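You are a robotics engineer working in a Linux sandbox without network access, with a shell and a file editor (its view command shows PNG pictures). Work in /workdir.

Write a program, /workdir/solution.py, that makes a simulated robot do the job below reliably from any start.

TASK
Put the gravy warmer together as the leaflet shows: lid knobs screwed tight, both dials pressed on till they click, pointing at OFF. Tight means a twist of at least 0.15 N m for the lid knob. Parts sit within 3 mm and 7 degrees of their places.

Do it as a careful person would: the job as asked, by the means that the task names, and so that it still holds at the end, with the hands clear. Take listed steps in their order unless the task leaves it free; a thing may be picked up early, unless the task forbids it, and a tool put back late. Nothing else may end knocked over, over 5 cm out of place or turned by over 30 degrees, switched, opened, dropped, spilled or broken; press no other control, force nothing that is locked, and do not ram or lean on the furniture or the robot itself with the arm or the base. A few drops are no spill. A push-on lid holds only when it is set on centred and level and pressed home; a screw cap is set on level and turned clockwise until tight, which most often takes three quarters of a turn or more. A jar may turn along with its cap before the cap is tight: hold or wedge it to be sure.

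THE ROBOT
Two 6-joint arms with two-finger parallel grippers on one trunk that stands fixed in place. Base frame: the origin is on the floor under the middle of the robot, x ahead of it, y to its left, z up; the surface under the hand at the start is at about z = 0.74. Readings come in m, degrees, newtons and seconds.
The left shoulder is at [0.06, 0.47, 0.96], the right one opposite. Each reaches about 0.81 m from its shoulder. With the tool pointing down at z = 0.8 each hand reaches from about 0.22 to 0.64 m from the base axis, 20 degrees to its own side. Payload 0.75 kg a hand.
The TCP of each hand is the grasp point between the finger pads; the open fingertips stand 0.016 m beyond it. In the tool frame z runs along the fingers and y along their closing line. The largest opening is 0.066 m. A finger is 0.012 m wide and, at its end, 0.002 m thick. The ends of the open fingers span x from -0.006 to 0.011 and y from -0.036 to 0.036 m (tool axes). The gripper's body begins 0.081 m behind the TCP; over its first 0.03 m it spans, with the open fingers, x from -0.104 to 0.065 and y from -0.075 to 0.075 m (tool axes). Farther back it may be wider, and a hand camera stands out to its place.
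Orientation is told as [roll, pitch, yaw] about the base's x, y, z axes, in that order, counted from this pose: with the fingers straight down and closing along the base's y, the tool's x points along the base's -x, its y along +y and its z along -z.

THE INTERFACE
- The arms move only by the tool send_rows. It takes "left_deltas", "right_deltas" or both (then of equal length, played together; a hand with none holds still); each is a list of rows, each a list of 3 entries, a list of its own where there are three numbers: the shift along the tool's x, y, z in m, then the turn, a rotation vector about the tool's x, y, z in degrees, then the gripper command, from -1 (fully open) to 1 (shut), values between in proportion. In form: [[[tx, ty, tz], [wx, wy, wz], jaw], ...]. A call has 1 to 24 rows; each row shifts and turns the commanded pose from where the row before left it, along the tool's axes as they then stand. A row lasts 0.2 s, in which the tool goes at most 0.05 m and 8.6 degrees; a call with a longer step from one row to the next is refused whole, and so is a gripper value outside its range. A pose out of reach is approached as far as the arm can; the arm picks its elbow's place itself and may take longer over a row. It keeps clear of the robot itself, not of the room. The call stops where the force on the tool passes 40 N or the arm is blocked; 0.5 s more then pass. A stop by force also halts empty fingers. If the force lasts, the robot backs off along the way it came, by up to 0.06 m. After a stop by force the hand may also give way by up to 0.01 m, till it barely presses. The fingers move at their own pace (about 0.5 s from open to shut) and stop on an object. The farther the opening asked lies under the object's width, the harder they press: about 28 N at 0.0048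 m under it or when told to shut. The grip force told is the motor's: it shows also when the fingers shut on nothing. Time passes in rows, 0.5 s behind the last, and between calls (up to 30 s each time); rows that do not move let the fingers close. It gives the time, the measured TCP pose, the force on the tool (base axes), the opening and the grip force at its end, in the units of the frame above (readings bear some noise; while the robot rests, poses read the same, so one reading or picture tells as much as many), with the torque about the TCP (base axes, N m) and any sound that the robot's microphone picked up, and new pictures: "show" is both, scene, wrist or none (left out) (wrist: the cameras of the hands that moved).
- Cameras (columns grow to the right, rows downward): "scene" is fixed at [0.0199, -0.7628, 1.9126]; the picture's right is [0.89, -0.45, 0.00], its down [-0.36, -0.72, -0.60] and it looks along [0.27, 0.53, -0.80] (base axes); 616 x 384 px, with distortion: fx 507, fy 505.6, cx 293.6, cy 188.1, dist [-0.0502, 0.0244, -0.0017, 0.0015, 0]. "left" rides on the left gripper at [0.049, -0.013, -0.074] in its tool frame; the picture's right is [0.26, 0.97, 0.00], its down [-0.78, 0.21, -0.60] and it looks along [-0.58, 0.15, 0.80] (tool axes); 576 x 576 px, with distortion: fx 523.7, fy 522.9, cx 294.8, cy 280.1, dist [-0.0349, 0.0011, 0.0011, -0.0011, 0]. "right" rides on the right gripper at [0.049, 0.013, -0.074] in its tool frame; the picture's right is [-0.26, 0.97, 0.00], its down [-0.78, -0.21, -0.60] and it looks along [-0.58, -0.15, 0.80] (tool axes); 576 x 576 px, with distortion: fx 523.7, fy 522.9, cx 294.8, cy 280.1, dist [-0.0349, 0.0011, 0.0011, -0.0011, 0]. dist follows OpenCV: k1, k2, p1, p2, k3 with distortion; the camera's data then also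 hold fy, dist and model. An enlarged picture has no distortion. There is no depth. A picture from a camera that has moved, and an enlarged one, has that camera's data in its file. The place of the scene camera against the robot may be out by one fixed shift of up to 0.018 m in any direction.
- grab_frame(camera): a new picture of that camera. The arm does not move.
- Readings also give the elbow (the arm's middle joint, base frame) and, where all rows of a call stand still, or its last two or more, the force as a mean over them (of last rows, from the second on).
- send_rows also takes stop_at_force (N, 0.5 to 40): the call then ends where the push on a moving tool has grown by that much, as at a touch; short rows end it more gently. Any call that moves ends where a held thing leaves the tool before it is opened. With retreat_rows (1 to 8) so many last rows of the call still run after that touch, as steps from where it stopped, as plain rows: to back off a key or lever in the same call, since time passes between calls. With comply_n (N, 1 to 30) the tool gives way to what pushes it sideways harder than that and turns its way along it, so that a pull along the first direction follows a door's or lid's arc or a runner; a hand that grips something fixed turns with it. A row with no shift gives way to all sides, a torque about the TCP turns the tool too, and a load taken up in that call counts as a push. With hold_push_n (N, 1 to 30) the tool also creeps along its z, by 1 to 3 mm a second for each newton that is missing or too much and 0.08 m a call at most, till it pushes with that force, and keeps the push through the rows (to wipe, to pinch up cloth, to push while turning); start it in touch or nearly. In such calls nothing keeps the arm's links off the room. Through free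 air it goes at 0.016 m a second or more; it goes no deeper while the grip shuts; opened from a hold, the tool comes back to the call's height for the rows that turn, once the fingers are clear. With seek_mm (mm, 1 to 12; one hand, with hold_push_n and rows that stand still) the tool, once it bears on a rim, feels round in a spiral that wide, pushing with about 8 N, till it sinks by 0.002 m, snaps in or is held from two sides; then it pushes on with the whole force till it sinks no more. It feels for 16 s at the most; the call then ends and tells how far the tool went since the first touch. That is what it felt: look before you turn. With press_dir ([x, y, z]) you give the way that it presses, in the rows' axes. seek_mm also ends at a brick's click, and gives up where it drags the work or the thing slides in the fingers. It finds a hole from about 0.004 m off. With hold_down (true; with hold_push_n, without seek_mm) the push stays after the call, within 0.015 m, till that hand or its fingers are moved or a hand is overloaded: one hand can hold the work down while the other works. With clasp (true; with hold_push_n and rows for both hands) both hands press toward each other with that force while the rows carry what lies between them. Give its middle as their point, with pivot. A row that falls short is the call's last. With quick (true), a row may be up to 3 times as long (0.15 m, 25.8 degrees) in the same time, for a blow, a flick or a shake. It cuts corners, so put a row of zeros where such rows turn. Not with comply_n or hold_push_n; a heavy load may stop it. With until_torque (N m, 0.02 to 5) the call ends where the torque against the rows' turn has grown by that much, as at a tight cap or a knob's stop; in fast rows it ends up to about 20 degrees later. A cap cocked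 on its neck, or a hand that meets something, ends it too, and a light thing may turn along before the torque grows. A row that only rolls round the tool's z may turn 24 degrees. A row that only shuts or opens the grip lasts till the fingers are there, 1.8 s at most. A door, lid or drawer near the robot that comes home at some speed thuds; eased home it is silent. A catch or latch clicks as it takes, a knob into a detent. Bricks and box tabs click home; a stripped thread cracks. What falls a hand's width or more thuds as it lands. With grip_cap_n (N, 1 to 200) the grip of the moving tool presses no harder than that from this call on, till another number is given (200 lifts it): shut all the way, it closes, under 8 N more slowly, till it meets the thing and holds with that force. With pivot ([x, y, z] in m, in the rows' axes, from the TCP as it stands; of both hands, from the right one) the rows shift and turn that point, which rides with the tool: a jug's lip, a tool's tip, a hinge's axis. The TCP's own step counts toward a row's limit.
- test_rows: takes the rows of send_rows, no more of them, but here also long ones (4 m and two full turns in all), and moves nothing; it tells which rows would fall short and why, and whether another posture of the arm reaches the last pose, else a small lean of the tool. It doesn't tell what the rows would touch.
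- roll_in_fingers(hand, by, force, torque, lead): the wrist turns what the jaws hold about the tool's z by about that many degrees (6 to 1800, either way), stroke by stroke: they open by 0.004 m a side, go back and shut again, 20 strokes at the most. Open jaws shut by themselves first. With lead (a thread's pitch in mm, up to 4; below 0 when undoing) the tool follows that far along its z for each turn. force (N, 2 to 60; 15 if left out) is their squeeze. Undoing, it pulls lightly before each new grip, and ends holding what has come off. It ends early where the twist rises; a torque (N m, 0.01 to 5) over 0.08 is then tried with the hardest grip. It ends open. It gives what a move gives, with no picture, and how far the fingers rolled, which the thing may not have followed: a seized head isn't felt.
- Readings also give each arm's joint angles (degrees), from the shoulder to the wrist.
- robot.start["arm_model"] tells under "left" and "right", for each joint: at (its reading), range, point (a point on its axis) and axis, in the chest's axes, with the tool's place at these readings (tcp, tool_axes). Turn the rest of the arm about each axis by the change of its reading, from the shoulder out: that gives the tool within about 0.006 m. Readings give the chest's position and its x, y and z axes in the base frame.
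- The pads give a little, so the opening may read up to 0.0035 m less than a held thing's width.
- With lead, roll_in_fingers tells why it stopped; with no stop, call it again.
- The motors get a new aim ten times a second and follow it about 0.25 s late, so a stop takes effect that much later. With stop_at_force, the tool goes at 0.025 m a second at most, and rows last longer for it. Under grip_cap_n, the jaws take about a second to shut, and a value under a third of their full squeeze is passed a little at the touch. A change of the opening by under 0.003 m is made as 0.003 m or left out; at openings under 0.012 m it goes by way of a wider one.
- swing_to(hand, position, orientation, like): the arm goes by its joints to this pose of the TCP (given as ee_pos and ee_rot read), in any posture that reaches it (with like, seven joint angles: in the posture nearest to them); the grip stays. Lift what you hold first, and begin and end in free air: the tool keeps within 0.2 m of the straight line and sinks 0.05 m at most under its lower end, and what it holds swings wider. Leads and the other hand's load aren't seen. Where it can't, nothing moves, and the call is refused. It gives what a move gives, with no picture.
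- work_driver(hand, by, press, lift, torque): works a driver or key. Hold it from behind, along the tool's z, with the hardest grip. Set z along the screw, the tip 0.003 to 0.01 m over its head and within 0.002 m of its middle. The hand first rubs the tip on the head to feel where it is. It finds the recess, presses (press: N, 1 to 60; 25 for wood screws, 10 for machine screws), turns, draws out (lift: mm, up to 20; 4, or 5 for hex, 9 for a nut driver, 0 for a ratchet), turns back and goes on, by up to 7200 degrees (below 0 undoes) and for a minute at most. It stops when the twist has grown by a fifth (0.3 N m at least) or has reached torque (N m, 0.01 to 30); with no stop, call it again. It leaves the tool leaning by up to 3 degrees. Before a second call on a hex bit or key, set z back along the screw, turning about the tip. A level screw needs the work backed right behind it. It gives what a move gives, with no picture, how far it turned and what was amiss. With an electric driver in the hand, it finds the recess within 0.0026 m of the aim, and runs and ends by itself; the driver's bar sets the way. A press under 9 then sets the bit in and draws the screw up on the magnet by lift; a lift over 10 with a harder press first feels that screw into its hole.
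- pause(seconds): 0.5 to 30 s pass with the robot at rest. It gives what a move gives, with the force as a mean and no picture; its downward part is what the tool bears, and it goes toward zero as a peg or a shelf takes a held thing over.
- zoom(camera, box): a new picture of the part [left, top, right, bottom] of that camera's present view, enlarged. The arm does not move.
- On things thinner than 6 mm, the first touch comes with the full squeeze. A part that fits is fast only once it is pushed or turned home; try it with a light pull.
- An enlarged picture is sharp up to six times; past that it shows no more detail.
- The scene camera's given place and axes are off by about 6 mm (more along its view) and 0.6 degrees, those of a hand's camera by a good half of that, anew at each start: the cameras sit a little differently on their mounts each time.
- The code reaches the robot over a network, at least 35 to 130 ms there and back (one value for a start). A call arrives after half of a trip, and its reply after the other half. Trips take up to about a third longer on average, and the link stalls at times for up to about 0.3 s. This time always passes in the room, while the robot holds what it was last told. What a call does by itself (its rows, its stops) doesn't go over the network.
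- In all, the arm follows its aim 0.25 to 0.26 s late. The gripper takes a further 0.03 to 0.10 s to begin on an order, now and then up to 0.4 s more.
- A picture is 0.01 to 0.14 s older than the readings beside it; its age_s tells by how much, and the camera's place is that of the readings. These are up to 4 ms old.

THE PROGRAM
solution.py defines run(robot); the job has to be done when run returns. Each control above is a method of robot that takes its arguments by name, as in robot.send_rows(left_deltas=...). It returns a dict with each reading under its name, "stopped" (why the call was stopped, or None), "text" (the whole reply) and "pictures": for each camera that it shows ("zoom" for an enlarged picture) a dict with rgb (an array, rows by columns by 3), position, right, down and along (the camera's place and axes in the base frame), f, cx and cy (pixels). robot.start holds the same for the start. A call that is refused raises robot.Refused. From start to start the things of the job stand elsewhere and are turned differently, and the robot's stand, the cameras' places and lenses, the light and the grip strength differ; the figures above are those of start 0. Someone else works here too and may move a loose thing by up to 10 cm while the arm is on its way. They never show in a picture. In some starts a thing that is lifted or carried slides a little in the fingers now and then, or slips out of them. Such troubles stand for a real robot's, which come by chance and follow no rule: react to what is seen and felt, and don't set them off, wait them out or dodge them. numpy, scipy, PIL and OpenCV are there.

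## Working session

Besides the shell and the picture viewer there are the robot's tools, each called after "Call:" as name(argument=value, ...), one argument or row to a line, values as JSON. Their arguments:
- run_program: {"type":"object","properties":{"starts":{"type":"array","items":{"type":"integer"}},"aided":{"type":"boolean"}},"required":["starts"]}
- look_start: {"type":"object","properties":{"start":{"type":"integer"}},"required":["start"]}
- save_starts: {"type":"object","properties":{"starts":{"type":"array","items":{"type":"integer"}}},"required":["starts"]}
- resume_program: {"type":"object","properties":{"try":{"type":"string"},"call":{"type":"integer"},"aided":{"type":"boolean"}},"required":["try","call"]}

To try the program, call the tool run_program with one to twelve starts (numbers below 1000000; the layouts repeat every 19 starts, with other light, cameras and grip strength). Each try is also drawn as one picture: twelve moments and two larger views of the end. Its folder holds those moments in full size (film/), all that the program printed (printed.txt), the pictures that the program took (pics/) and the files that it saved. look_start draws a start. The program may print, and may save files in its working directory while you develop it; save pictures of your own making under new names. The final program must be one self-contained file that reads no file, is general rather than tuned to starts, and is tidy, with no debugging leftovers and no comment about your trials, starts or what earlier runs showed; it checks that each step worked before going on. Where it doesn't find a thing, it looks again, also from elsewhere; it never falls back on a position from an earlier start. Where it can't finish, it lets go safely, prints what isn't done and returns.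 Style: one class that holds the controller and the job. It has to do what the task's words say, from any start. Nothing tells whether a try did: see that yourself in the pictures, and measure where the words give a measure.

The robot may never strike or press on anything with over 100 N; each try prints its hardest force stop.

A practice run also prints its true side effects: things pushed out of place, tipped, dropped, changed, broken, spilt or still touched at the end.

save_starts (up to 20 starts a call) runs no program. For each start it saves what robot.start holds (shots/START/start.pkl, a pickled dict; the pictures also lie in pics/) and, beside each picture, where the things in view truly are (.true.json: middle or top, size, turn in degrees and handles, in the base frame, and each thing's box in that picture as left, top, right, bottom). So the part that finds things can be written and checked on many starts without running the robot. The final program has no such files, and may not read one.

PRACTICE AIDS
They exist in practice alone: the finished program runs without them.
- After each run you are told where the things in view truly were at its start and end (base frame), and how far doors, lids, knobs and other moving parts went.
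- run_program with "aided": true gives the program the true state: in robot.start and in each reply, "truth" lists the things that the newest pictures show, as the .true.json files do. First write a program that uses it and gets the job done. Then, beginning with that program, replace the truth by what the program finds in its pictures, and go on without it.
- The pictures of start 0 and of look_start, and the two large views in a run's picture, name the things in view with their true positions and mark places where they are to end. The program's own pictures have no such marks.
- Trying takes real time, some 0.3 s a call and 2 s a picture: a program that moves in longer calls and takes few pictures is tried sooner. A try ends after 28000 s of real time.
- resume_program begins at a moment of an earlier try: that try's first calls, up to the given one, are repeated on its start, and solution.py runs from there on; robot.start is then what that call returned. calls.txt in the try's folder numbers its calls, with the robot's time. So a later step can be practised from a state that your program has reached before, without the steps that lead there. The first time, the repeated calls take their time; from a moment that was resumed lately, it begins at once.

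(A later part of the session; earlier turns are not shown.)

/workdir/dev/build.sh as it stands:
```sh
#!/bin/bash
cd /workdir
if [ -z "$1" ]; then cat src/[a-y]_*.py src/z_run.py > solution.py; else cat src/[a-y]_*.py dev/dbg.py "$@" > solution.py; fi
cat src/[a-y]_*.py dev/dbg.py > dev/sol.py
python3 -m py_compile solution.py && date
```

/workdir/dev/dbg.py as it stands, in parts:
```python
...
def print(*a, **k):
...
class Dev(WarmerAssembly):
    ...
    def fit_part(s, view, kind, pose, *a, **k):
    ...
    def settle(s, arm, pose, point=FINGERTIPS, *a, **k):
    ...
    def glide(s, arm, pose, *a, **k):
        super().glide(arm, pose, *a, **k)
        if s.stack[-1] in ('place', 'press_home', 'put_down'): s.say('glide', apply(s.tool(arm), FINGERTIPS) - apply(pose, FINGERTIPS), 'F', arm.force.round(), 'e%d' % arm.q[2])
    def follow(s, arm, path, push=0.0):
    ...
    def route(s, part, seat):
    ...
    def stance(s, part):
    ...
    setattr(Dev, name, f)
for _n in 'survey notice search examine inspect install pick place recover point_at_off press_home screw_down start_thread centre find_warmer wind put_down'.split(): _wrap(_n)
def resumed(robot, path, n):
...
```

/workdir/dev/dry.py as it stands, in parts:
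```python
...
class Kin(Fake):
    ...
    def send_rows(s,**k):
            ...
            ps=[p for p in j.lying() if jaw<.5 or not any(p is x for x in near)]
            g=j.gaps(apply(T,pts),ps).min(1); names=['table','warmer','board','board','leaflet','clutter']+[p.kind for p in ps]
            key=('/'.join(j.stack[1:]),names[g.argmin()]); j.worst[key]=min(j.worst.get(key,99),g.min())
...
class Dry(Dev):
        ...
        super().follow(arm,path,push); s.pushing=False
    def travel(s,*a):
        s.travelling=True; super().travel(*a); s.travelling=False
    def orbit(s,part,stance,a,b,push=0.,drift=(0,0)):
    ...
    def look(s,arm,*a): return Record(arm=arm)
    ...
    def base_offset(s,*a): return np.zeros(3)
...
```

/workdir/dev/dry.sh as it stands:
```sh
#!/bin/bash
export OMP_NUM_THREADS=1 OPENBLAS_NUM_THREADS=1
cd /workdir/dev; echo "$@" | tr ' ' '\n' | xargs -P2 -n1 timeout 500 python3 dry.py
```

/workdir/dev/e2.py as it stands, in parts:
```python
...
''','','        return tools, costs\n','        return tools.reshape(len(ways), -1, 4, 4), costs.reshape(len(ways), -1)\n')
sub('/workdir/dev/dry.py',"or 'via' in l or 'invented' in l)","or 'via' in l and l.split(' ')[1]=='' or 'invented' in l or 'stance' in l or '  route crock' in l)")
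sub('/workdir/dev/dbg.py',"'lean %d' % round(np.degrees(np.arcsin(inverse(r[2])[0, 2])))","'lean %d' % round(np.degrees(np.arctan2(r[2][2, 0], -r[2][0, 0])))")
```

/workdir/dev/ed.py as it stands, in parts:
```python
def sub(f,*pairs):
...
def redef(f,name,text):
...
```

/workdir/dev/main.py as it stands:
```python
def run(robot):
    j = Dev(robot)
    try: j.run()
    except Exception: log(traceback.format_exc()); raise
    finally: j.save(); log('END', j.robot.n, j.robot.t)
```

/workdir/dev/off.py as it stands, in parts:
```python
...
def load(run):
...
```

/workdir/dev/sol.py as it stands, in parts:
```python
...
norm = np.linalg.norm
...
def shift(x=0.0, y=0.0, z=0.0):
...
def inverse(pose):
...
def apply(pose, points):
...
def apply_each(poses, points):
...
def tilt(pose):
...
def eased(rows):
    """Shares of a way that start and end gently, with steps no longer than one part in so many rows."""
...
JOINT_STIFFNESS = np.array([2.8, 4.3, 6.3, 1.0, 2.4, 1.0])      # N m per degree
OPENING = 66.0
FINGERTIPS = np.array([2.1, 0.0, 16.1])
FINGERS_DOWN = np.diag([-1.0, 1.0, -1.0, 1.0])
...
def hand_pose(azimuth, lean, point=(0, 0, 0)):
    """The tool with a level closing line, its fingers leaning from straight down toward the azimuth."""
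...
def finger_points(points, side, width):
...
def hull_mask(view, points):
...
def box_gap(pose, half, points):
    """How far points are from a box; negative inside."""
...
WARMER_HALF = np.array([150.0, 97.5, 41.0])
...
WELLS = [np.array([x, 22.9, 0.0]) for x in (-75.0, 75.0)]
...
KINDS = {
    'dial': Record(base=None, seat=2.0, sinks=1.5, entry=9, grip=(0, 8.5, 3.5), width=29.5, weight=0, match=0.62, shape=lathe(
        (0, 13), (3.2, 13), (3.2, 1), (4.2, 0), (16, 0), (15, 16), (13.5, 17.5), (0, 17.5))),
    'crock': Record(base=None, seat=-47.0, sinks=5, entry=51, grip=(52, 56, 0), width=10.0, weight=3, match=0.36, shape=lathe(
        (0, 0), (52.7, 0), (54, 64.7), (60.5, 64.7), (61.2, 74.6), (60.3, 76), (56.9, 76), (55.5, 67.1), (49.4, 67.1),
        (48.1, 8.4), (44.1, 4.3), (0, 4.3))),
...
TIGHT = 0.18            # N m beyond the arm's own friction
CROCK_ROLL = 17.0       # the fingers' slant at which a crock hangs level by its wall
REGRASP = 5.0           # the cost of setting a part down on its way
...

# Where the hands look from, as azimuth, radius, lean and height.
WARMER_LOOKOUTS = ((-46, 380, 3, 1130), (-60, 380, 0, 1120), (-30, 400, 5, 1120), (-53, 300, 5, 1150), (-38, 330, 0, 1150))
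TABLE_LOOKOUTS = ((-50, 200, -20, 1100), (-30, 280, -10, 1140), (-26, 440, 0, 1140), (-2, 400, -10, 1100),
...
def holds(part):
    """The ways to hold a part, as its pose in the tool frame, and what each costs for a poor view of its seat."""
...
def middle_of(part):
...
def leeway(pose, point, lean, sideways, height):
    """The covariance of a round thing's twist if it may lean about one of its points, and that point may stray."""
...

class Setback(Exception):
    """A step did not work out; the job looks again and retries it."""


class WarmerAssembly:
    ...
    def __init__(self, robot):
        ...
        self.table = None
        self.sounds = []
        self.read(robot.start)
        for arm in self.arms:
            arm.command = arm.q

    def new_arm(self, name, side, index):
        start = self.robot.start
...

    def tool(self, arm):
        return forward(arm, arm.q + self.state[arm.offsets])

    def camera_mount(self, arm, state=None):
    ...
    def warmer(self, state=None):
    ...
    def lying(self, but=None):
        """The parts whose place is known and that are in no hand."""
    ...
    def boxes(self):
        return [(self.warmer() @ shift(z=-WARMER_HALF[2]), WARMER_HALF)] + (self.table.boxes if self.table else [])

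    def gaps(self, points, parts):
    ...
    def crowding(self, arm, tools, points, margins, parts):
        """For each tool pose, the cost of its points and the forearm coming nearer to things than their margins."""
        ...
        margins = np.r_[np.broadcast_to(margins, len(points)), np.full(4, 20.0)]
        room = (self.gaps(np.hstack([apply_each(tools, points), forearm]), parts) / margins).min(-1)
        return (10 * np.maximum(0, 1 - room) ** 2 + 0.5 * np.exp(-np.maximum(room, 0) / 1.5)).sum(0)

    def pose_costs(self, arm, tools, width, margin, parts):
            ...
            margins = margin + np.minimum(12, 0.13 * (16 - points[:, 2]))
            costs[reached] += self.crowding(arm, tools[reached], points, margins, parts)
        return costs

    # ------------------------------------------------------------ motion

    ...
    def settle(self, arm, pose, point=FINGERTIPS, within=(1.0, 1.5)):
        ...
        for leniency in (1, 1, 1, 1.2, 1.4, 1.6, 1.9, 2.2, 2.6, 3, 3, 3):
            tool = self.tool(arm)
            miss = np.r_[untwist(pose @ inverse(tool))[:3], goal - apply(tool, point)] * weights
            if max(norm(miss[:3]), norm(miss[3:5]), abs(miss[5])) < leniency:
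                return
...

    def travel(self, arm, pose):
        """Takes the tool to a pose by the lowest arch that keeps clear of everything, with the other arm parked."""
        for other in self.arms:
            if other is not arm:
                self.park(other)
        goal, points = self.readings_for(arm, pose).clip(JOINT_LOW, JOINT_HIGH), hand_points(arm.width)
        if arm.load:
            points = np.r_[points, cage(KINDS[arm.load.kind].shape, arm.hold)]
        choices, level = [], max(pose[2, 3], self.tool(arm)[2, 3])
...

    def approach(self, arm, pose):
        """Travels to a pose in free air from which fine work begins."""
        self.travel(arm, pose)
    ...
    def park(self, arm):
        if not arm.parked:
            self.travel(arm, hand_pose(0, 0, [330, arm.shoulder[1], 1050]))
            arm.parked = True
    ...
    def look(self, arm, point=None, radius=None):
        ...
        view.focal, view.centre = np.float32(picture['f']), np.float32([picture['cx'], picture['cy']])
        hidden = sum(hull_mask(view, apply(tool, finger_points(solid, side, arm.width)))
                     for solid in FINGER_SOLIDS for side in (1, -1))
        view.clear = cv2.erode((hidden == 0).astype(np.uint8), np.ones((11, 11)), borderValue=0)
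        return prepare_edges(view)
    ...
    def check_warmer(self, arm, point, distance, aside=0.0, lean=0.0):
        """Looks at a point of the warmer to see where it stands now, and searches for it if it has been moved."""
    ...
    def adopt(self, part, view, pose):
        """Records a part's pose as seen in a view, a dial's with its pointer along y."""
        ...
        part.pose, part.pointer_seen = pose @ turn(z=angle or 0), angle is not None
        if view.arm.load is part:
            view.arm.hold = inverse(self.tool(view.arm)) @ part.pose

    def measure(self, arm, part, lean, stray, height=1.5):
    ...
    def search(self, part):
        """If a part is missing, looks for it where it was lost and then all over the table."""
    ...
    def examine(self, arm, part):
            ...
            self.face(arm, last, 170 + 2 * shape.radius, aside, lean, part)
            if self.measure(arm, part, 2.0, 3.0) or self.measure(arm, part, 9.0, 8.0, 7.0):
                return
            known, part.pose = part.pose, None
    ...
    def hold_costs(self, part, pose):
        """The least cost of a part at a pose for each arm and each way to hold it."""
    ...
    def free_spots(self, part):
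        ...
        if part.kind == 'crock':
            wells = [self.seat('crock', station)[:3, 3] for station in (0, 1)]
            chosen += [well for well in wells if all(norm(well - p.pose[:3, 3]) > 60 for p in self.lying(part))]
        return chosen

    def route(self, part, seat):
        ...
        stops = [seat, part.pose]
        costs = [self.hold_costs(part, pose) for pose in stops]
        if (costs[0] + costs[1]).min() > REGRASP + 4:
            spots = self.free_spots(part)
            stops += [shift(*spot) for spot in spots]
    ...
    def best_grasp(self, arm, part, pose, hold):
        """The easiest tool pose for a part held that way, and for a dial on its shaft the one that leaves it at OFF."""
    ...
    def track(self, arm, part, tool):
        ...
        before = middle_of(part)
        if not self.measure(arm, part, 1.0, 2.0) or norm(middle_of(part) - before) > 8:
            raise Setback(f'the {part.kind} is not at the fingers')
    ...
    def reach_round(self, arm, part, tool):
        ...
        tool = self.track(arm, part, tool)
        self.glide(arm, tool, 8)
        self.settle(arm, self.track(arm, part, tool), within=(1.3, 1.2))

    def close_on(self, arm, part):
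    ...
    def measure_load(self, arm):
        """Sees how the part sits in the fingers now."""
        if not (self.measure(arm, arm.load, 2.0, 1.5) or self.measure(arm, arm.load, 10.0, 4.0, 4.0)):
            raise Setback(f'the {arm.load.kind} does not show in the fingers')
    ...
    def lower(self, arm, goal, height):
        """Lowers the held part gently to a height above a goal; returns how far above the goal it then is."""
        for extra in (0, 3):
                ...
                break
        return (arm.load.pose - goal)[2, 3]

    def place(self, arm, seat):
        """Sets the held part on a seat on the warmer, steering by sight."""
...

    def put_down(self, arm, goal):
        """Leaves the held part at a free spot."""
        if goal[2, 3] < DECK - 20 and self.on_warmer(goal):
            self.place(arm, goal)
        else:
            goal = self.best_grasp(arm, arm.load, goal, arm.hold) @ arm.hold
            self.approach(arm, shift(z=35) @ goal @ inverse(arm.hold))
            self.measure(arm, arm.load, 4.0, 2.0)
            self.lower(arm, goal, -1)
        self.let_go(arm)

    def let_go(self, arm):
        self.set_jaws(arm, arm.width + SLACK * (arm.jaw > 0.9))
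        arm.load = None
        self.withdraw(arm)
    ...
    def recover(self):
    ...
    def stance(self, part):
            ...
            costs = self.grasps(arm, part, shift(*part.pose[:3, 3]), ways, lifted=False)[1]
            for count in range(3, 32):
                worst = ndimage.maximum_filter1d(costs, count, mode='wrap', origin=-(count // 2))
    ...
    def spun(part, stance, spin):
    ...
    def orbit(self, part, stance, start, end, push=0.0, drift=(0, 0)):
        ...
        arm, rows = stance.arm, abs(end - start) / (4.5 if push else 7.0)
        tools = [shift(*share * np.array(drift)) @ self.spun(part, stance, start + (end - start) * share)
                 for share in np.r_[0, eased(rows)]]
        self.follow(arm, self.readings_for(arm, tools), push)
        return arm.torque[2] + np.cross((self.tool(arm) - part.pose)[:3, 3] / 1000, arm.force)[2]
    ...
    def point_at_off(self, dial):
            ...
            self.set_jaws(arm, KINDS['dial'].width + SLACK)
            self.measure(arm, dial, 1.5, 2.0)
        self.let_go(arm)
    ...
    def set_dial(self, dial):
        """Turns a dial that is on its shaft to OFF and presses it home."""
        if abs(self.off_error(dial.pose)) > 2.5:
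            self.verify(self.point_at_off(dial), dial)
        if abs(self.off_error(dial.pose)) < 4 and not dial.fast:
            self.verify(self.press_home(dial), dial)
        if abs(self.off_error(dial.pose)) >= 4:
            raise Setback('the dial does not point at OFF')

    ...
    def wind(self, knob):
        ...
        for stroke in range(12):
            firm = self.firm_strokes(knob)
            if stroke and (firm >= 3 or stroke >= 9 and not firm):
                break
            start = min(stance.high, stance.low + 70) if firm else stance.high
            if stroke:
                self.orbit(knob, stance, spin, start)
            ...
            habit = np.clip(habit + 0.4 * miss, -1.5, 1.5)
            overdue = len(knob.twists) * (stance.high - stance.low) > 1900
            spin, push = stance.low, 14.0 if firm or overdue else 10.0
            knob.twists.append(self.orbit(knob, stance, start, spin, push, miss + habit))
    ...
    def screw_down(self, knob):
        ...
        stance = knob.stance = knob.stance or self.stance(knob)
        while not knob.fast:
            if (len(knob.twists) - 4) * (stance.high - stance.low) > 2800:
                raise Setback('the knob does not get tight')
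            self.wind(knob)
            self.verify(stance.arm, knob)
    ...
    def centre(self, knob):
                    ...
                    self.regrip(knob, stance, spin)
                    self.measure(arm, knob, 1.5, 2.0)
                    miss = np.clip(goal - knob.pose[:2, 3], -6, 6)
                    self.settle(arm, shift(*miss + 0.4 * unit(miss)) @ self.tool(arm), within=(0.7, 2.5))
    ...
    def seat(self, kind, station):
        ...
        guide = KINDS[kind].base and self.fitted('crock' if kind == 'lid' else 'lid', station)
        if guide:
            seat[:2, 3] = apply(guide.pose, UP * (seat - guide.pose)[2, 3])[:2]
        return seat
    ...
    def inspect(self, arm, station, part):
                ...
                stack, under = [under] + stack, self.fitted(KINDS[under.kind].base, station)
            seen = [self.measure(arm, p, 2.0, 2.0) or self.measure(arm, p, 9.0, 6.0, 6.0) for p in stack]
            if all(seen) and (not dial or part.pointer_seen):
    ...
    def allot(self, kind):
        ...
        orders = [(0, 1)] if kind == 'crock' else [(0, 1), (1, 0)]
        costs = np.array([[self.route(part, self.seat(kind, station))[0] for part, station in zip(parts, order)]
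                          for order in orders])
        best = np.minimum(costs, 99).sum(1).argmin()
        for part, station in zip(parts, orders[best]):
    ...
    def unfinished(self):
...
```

```bash
cd /workdir && rm -rf src_old && cp -r src src_old && python3 - <<'EOF'
import sys; sys.path.insert(0,'dev')
from ed import *
sub('a',"OPENING = 66.0\n","CART_HALF = np.array([180.0, 900.0, 825.0])                     # the robot's body, about the base's origin\nOPENING = 66.0\n")
sub('c',"CROCK_ROLL = 17.0 ","STROKE = 130           # the longest turn in one grip; in a longer one the fingers creep down\nCROCK_ROLL = 17.0 ")
sub('c',"STROKE = 130           #","STROKE = 130            #")
sub('d','''class Setback(Exception):
    """A step did not work out; the job looks again and retries it."""
''','''Setback = RuntimeWarning        # raised where a step did not work out; the job then looks again and retries it
''',
"        self.sounds = []\n","        self.sounds = []\n        self.snags = []         # tool poses at which the present step has met setbacks\n",
'''    def tool(self, arm):
''','''    def other(self, arm):
        return self.arms[arm is self.arms[0]]

    def tool(self, arm):
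''',
'''        return [(self.warmer() @ shift(z=-WARMER_HALF[2]), WARMER_HALF)] + (self.table.boxes if self.table else [])
''','''        boxes = [(self.warmer() @ shift(z=-WARMER_HALF[2]), WARMER_HALF), (np.eye(4), CART_HALF)]
        return boxes + self.table.boxes if self.table else boxes
''',
'''        room = (self.gaps(np.hstack([apply_each(tools, points), forearm]), parts) / margins).min(-1)
''','''        points = np.hstack([apply_each(tools, points), forearm])
        gaps = self.gaps(points, parts)
        if self.other(arm).load:
            gaps[0] = np.minimum(gaps[0], box_gap(self.tool(self.other(arm)) @ shift(z=-110), [130, 130, 200], points))
        room = (gaps / margins).min(-1)
''',
'''            costs[reached] += self.crowding(arm, tools[reached], points, margins, parts)
''','''            costs[reached] += self.crowding(arm, tools[reached], points, margins, parts)
        for snag in self.snags:
            costs += 2 * np.exp(-(((tools - snag) / [0.6, 0.6, 0.6, 90]) ** 2).sum((1, 2)))
''',
'''    def travel(self, arm, pose):
        """Takes the tool to a pose by the lowest arch that keeps clear of everything, with the other arm parked."""
        for other in self.arms:
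            if other is not arm:
                self.park(other)
''','''    def fly(self, arm, pose):
        """Takes the tool to a pose by the lowest arch that keeps clear of everything."""
''',
'''    def approach(self, arm, pose):
''','''    def travel(self, arm, pose):
        """Parks the other arm, unless that holds a part, and takes the tool to a pose."""
        if not self.other(arm).load:
            self.park(self.other(arm))
        self.fly(arm, pose)

    def approach(self, arm, pose):
''',
"            self.travel(arm, hand_pose(0, 0, [330, arm.shoulder[1], 1050]))","            self.fly(arm, hand_pose(0, 0, [330, arm.shoulder[1], 1050]))")

sub('e','''        hidden = sum(hull_mask(view, apply(tool, finger_points(solid, side, arm.width)))
                     for solid in FINGER_SOLIDS for side in (1, -1))
''','''        hidden = sum(hull_mask(view, apply(self.tool(hand), finger_points(solid, side, hand.width)))
                     for hand in self.arms if hand is arm or hand.load for solid in FINGER_SOLIDS for side in (1, -1))
''','''        tool = self.tool(arm)
        view = Record(arm=arm, q=arm.q, width=arm.width, pose=tool @ self.camera_mount(arm), **vars(arm.lens))
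''','''        view = Record(arm=arm, q=arm.q, width=arm.width, pose=self.tool(arm) @ self.camera_mount(arm), **vars(arm.lens))
''','''        if view.arm.load is part:
            view.arm.hold = inverse(self.tool(view.arm)) @ part.pose
''','''        for arm in self.arms:
            if arm.load is part:
                arm.hold = inverse(self.tool(arm)) @ part.pose
''',
"            if self.measure(arm, part, 2.0, 3.0) or self.measure(arm, part, 9.0, 8.0, 7.0):\n","            if self.measure(arm, part, NEAR, FAR):\n")
redef('e','measure','''
    def measure(self, arm, part, *ranges):
        """Corrects a part's pose from where the camera is, searching wider while the fit is poor; False if it is gone."""
        kind, fits = KINDS[part.kind], []
        pivot = apply(inverse(arm.hold), FINGERTIPS) if arm.load is part else kind.shape.middle
        for lean, stray, height in ranges:
            view = self.look(arm, middle_of(part), kind.shape.size / 2 + 2.5 * stray + 4)
            fit = self.fit_part(view, part.kind, part.pose, leeway(part.pose, pivot, lean, stray, height), part, rounds=2)
            fit.view, fit.moved = view, norm(apply(fit.pose, kind.shape.middle) - middle_of(part))
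            if fit.good or fit.hits > 40 and fit.match > 0.8 * kind.match and fit.moved < 1.5:
                fits.append(fit)
            if fit.good and fit.match > 0.55:
                break
        if fits:
            best = max(fits, key=lambda fit: fit.match - min(0.05, 0.01 * fit.moved))
            self.adopt(part, best.view, best.pose)
        return bool(fits)
''')
sub('c',"\n# Where the hands look from","""
# How far from its known pose a part is searched for: in lean, sideways and in height.
CLOSE, NEAR, SLIPPED, FAR = (1.3, 1.8, 1.5), (2.0, 2.5, 1.5), (10.0, 4.0, 4.0), (9.0, 8.0, 7.0)

# Where the hands look from""")
sub('f',"self.measure(arm, part, 1.0, 2.0) or","self.measure(arm, part, CLOSE) or",
"        if not (self.measure(arm, arm.load, 2.0, 1.5) or self.measure(arm, arm.load, 10.0, 4.0, 4.0)):","        if not self.measure(arm, arm.load, CLOSE, SLIPPED):",
'''        self.glide(arm, tool, 8)
        self.settle(arm, self.track(arm, part, tool), within=(1.3, 1.2))
''','''        self.glide(arm, tool, 8)
        self.settle(arm, tool if part.kind == 'crock' else self.track(arm, part, tool), within=(1.3, 1.2))
''',
'''            wells = [self.seat('crock', station)[:3, 3] for station in (0, 1)]
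            chosen += [well for well in wells if all(norm(well - p.pose[:3, 3]) > 60 for p in self.lying(part))]
''','''            between = apply(self.warmer(), np.linspace(*WELLS, 7)[2:5])
            chosen += [spot for spot in between if all(norm((spot - middle_of(p))[:2]) > 104 for p in self.lying(part))]
''',
'''        costs = [self.hold_costs(part, pose) for pose in stops]
''','''        costs = [self.hold_costs(part, pose) for pose in stops]
        costs[0][:, holds(part)[0][:, 2, 2] > -0.5] = np.inf        # level fingers leave the camera no view of the seat
''')
redef('f','put_down','''
    def put_down(self, arm, goal):
        """Leaves the held part at a free spot."""
        goal = self.best_grasp(arm, arm.load, goal, arm.hold) @ arm.hold
        self.approach(arm, shift(z=35) @ goal @ inverse(arm.hold))
        self.measure(arm, arm.load, CLOSE, SLIPPED)
        self.lower(arm, goal, -1)
        self.let_go(arm)
''')
redef('f','place','''
    def second_sight(self, arm):
        """Has the idle arm see how a crock hangs over its well; the camera beside the crock does not see its foot."""
        helper = self.other(arm)
        for aside in (0, 25, -25):
            self.check_warmer(helper, WELLS[arm.load.station] + [0, -30, 20], 380, aside, but=arm.load)
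            if self.measure(helper, arm.load, SLIPPED, FAR):
                break
        self.park(helper)

    def place(self, arm, seat):
        """Sets the held part on a seat on the warmer, steering by sight."""
        part, entry = arm.load, KINDS[arm.load.kind].entry
        goal = self.best_grasp(arm, part, seat, arm.hold) @ arm.hold
        seat = inverse(self.warmer()) @ goal

        def above(height):
            return shift(z=height) @ goal @ inverse(arm.hold)

        self.approach(arm, above(entry + 32))
        for nudge in ((0, 0), (0, 0), (1.5, 0), (-0.8, 1.3), (-0.8, -1.3)):
            self.measure_load(arm)
            self.glide(arm, above(entry + 17), 8)
            if part.kind == 'crock':
                self.second_sight(arm)
                goal = shift(*nudge) @ self.warmer() @ seat
                self.glide(arm, above(entry + 6), 5)
            else:
                goal = shift(*nudge) @ shift(*self.base_offset(arm, self.warmer() @ seat)) @ self.warmer() @ seat
                self.glide(arm, above(entry + 6), 5)
                self.measure_load(arm)
            self.settle(arm, above(entry + 4.5), arm.hold[:3, 3], (0.7, 2.5))
            if (entry < 12 or self.sink(arm, goal, entry - 9, 4.5)) and self.sink(arm, goal, 0, 2.8):
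                return
            self.glide(arm, shift(z=entry + 28 - (part.pose - goal)[2, 3]) @ self.tool(arm), 7)
        raise Setback(f'the {part.kind} does not go down')
''')
sub('f','''    def second_sight(self, arm):''','''    def sink(self, arm, goal, height, slack):
        """Lowers the held part and sees whether it has got there, or has caught and stayed behind or tipped."""
        self.lower(arm, goal, height)
        self.measure_load(arm)
        return (arm.load.pose - goal)[2, 3] < height + slack and tilt(arm.load.pose) < 6

    def second_sight(self, arm):''',
'''        """Lowers the held part gently to a height above a goal; returns how far above the goal it then is."""''','''        """Lowers the held part gently to a height above a goal."""''',
'''                break
        return (arm.load.pose - goal)[2, 3]
''','''                break
''',
", 380, aside, but=arm.load)",", 380, aside)")
sub('g',"for count in range(3, 32):","for count in range(3, STROKE // 10 + 2):",
'''        tools = [shift(*share * np.array(drift)) @ self.spun(part, stance, start + (end - start) * share)
                 for share in np.r_[0, eased(rows)]]
''','''        level = shift(z=(self.tool(arm) - self.spun(part, stance, start))[2, 3] if push else 0)
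        tools = [shift(*share * np.r_[drift, -0.15 * push]) @ level @ self.spun(part, stance, start + (end - start) * share)
                 for share in np.r_[0, eased(rows)]]
''',
"            self.measure(arm, dial, 1.5, 2.0)","            self.measure(arm, dial, NEAR)",
'''            firm = self.firm_strokes(knob)
''','''            firm, overdue = self.firm_strokes(knob), len(knob.twists) * (stance.high - stance.low) > 1900
''',
"if firm else stance.high\n","if firm or overdue else stance.high\n",
"            overdue = len(knob.twists) * (stance.high - stance.low) > 1900\n","",
'''                    self.measure(arm, knob, 1.5, 2.0)
                    miss''','''                    self.measure(arm, knob, NEAR)
                    miss''',
'''                    self.measure(arm, knob, 1.5, 2.0)
''','''                    self.measure(arm, knob, NEAR)
''',
"[self.measure(arm, p, 2.0, 2.0) or self.measure(arm, p, 9.0, 6.0, 6.0) for p in stack]","[self.measure(arm, p, NEAR, FAR) for p in stack]",
'''        while not knob.fast:
            if (len(knob.twists) - 4) * (stance.high - stance.low) > 2800:
                raise Setback('the knob does not get tight')
''','''        while not knob.fast and (len(knob.twists) - 6) * (stance.high - stance.low) < 2800:
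''',
'''            self.let_go(arm)
            self.verify(arm, part)
''','''            self.let_go(arm)
            if part.kind == 'crock':
                part.pose = self.seat('crock', part.station) @ shift(z=-KINDS['crock'].sinks)
            self.verify(arm, part)
''',
'''        if abs(self.off_error(dial.pose)) > 2.5:
''','''        if abs(self.off_error(dial.pose)) > (5 if dial.fast else 2.5):
''',
"        if abs(self.off_error(dial.pose)) >= 4:\n","        if abs(self.off_error(dial.pose)) > 5 or not dial.fast:\n")
redef('g','persist','''
    def persist(self, step, part=None):
        """Does a step; after a setback it frees the hands, finds what is missing and tries again another way."""
        self.snags = []
        for attempt in range(8):
            try:
                if attempt or any(arm.load for arm in self.arms):
                    self.recover()
                if part is None:
                    return step()
                self.search(part)
                return step(part)
            except Setback as setback:
                print(f'Setback: {setback}.')
                self.snags += [self.tool(arm) for arm in self.arms if not arm.parked]
''')
redef('g','run','''
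    def assemble(self):
        for part in self.lying():
            if KINDS[part.kind].base:
                self.persist(self.move_out, part)
        for kind, details in KINDS.items():
            for part in self.allot(kind):
                if not details.base or self.seated(self.fitted(details.base, part.station)):
                    self.persist(self.install, part)
        for part in self.parts:         # a last look at everything, which mends what later work has shifted
            if part.fast:
                self.persist(self.install, part)

    def retire(self):
        for arm in self.arms:
            self.park(arm)

    def run(self):
        self.persist(self.survey)
        if self.table:
            self.assemble()
        self.persist(self.recover)
        self.persist(self.retire)
        print('\\n'.join(f'Not done: {what}.' for what in self.unfinished()) or 'The gravy warmer is put together.')
''')
sub('g',"""        costs = np.array([[self.route(part, self.seat(kind, station))[0] for part, station in zip(parts, order)]
                          for order in orders])
""","""        costs = np.array([[0 if part.pose is None else self.route(part, self.seat(kind, station))[0]
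                           for part, station in zip(parts, order)] for order in orders])
""","        if guide:\n","        if guide and self.seated(guide):\n")
sub('dev/dry.py',"names=['table','warmer','board'","names=['table','warmer','cart','board'","    def travel(s,*a):\n        s.travelling=True; super().travel(*a)","    def fly(s,*a):\n        s.travelling=True; super().fly(*a)")
sub('dev/dbg.py',"find_warmer wind put_down","find_warmer wind put_down second_sight")
EOF
dev/build.sh dev/main.py; time dev/dry.sh 7 16 8 13 2 4 10 18
```

```text
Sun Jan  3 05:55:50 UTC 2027
== 7 cpu 34 sim 1184 calls 600 {('point_at_off', 'dial'): -1.0, ('carry crock', 'leaflet'): -5.4, ('', 'knob'): -0.8, ('screw_down/wind', 'knob'): -0.4}
24   stance left lean 20 240.0 370.0
84   stance left lean 35 270.0 360.0
120  route crock 1 cost 9.7 right lean 40 ('via', array([443.8, 135.9, 822. ]), 0) 2.9s
143  route crock 1 cost 1.1 left lean 15 direct 0.5s
169  route crock 0 cost 0.5 left lean 10 direct 0.7s
310   stance left lean 5 250.0 380.0
462   stance left lean 40 260.0 380.0
The gravy warmer is put together.
== 16 cpu 36 sim 1321 calls 683 {('point_at_off', 'dial'): -1.0, ('', 'knob'): -0.7, ('screw_down/wind', 'knob'): -0.6}
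26   stance right lean 45 10.0 70.0
97   stance right lean 35 350.0 470.0
141  route crock 1 cost 10.2 right lean 35 ('via', array([503. ,  74.9, 822. ]), 0) 2.1s
163  route crock 1 cost 2.3 left lean 25 direct 0.5s
189  route crock 0 cost 0.8 left lean 20 direct 0.5s
328   stance left lean 45 290.0 360.0
542   stance left lean 35 250.0 380.0
The gravy warmer is put together.
== 13 cpu 38 sim 1170 calls 567 {('pick', 'board'): 1.0, ('point_at_off', 'dial'): -0.6, ('', 'knob'): -1.0, ('screw_down/wind', 'knob'): -0.6}
25   stance right lean 20 350.0 480.0
103  route crock 1 cost 0.9 right lean 20 direct 0.9s
129  route crock 0 cost 0.9 left lean 20 direct 0.9s
273   stance right lean 35 340.0 470.0
426   stance left lean 35 250.0 380.0
The gravy warmer is put together.
== 2 cpu 39 sim 1324 calls 664 {('point_at_off', 'dial'): -1.0, ('', 'knob'): -0.8, ('screw_down/wind', 'knob'): -0.8}
25   stance left lean 25 250.0 380.0
92   stance left lean 40 280.0 370.0
135  route crock 0 cost 4.7 left lean 30 direct 0.3s
162  route crock 1 cost 2.6 right lean 25 direct 0.5s
309   stance left lean 50 290.0 350.0
524   stance right lean 40 350.0 470.0
The gravy warmer is put together.
== 8 cpu 85 sim 1315 calls 661 {('pick', 'board'): 1.0, ('put_down', 'dial'): -5.5, ('point_at_off', 'dial'): -0.8, ('', 'knob'): -0.8, ('screw_down/wind', 'knob'): -0.6}
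2  route dial 0 cost 15.5 left lean -125 ('via', array([393.5, 481.4, 756. ]), 90) 14.8s
89   stance right lean 25 330.0 460.0
132  route crock 0 cost 2.1 left lean 25 direct 0.7s
158  route crock 1 cost 1.0 right lean 20 direct 0.7s
302   stance left lean 45 280.0 360.0
503   stance right lean 40 340.0 450.0
The gravy warmer is put together.
== 4 cpu 73 sim 1209 calls 585 {('put_down', 'dial'): -5.6, ('point_at_off', 'dial'): -0.4, ('', 'knob'): -0.8, ('screw_down/wind', 'knob'): -0.6}
2  route dial 0 cost 9.3 left lean -110 ('via', array([303.5, 436.4, 768. ]), 90) 10.6s
88   stance left lean 10 240.0 370.0
125  route crock 1 cost 0.7 right lean 15 direct 0.8s
151  route crock 0 cost 0.6 left lean 10 direct 0.8s
293   stance right lean 35 350.0 480.0
446   stance left lean 30 250.0 380.0
The gravy warmer is put together.
== 10 cpu 82 sim 1223 calls 607 {('', 'collar'): -3.2, ('put_down', 'dial'): -5.6, ('point_at_off', 'dial'): -0.2, ('', 'knob'): -0.8, ('screw_down/wind', 'knob'): -0.4}
24  route dial 0 cost 9.2 left lean 70 ('via', array([365.,  85., 822.]), 0) 10.7s
112   stance right lean 0 350.0 480.0
148  route crock 0 cost 0.9 left lean 20 direct 0.9s
174  route crock 1 cost 0.6 right lean 10 direct 1.3s
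312   stance left lean 35 250.0 370.0
465   stance right lean 30 340.0 470.0
The gravy warmer is put together.
== 18 cpu 81 sim 1317 calls 664 {('point_at_off', 'dial'): -1.0, ('put_down', 'knob'): -6.2, ('', 'knob'): -1.0, ('screw_down/wind', 'knob'): -0.6}
2 invented collar
25   stance left lean 20 250.0 380.0
85   stance left lean 35 270.0 380.0
128  route crock 0 cost 2.9 left lean 25 direct 0.6s
154  route crock 1 cost 0.7 right lean 15 direct 1.1s
275  route knob 1 cost 10.9 right lean 145 ('via', array([ 467.7, -362.8,  769. ]), 90) 12.3s
320   stance left lean 50 280.0 360.0
522   stance right lean 35 350.0 470.0
The gravy warmer is put together.
real	4m32.988s
user	7m36.173s
sys	0m16.309s
```

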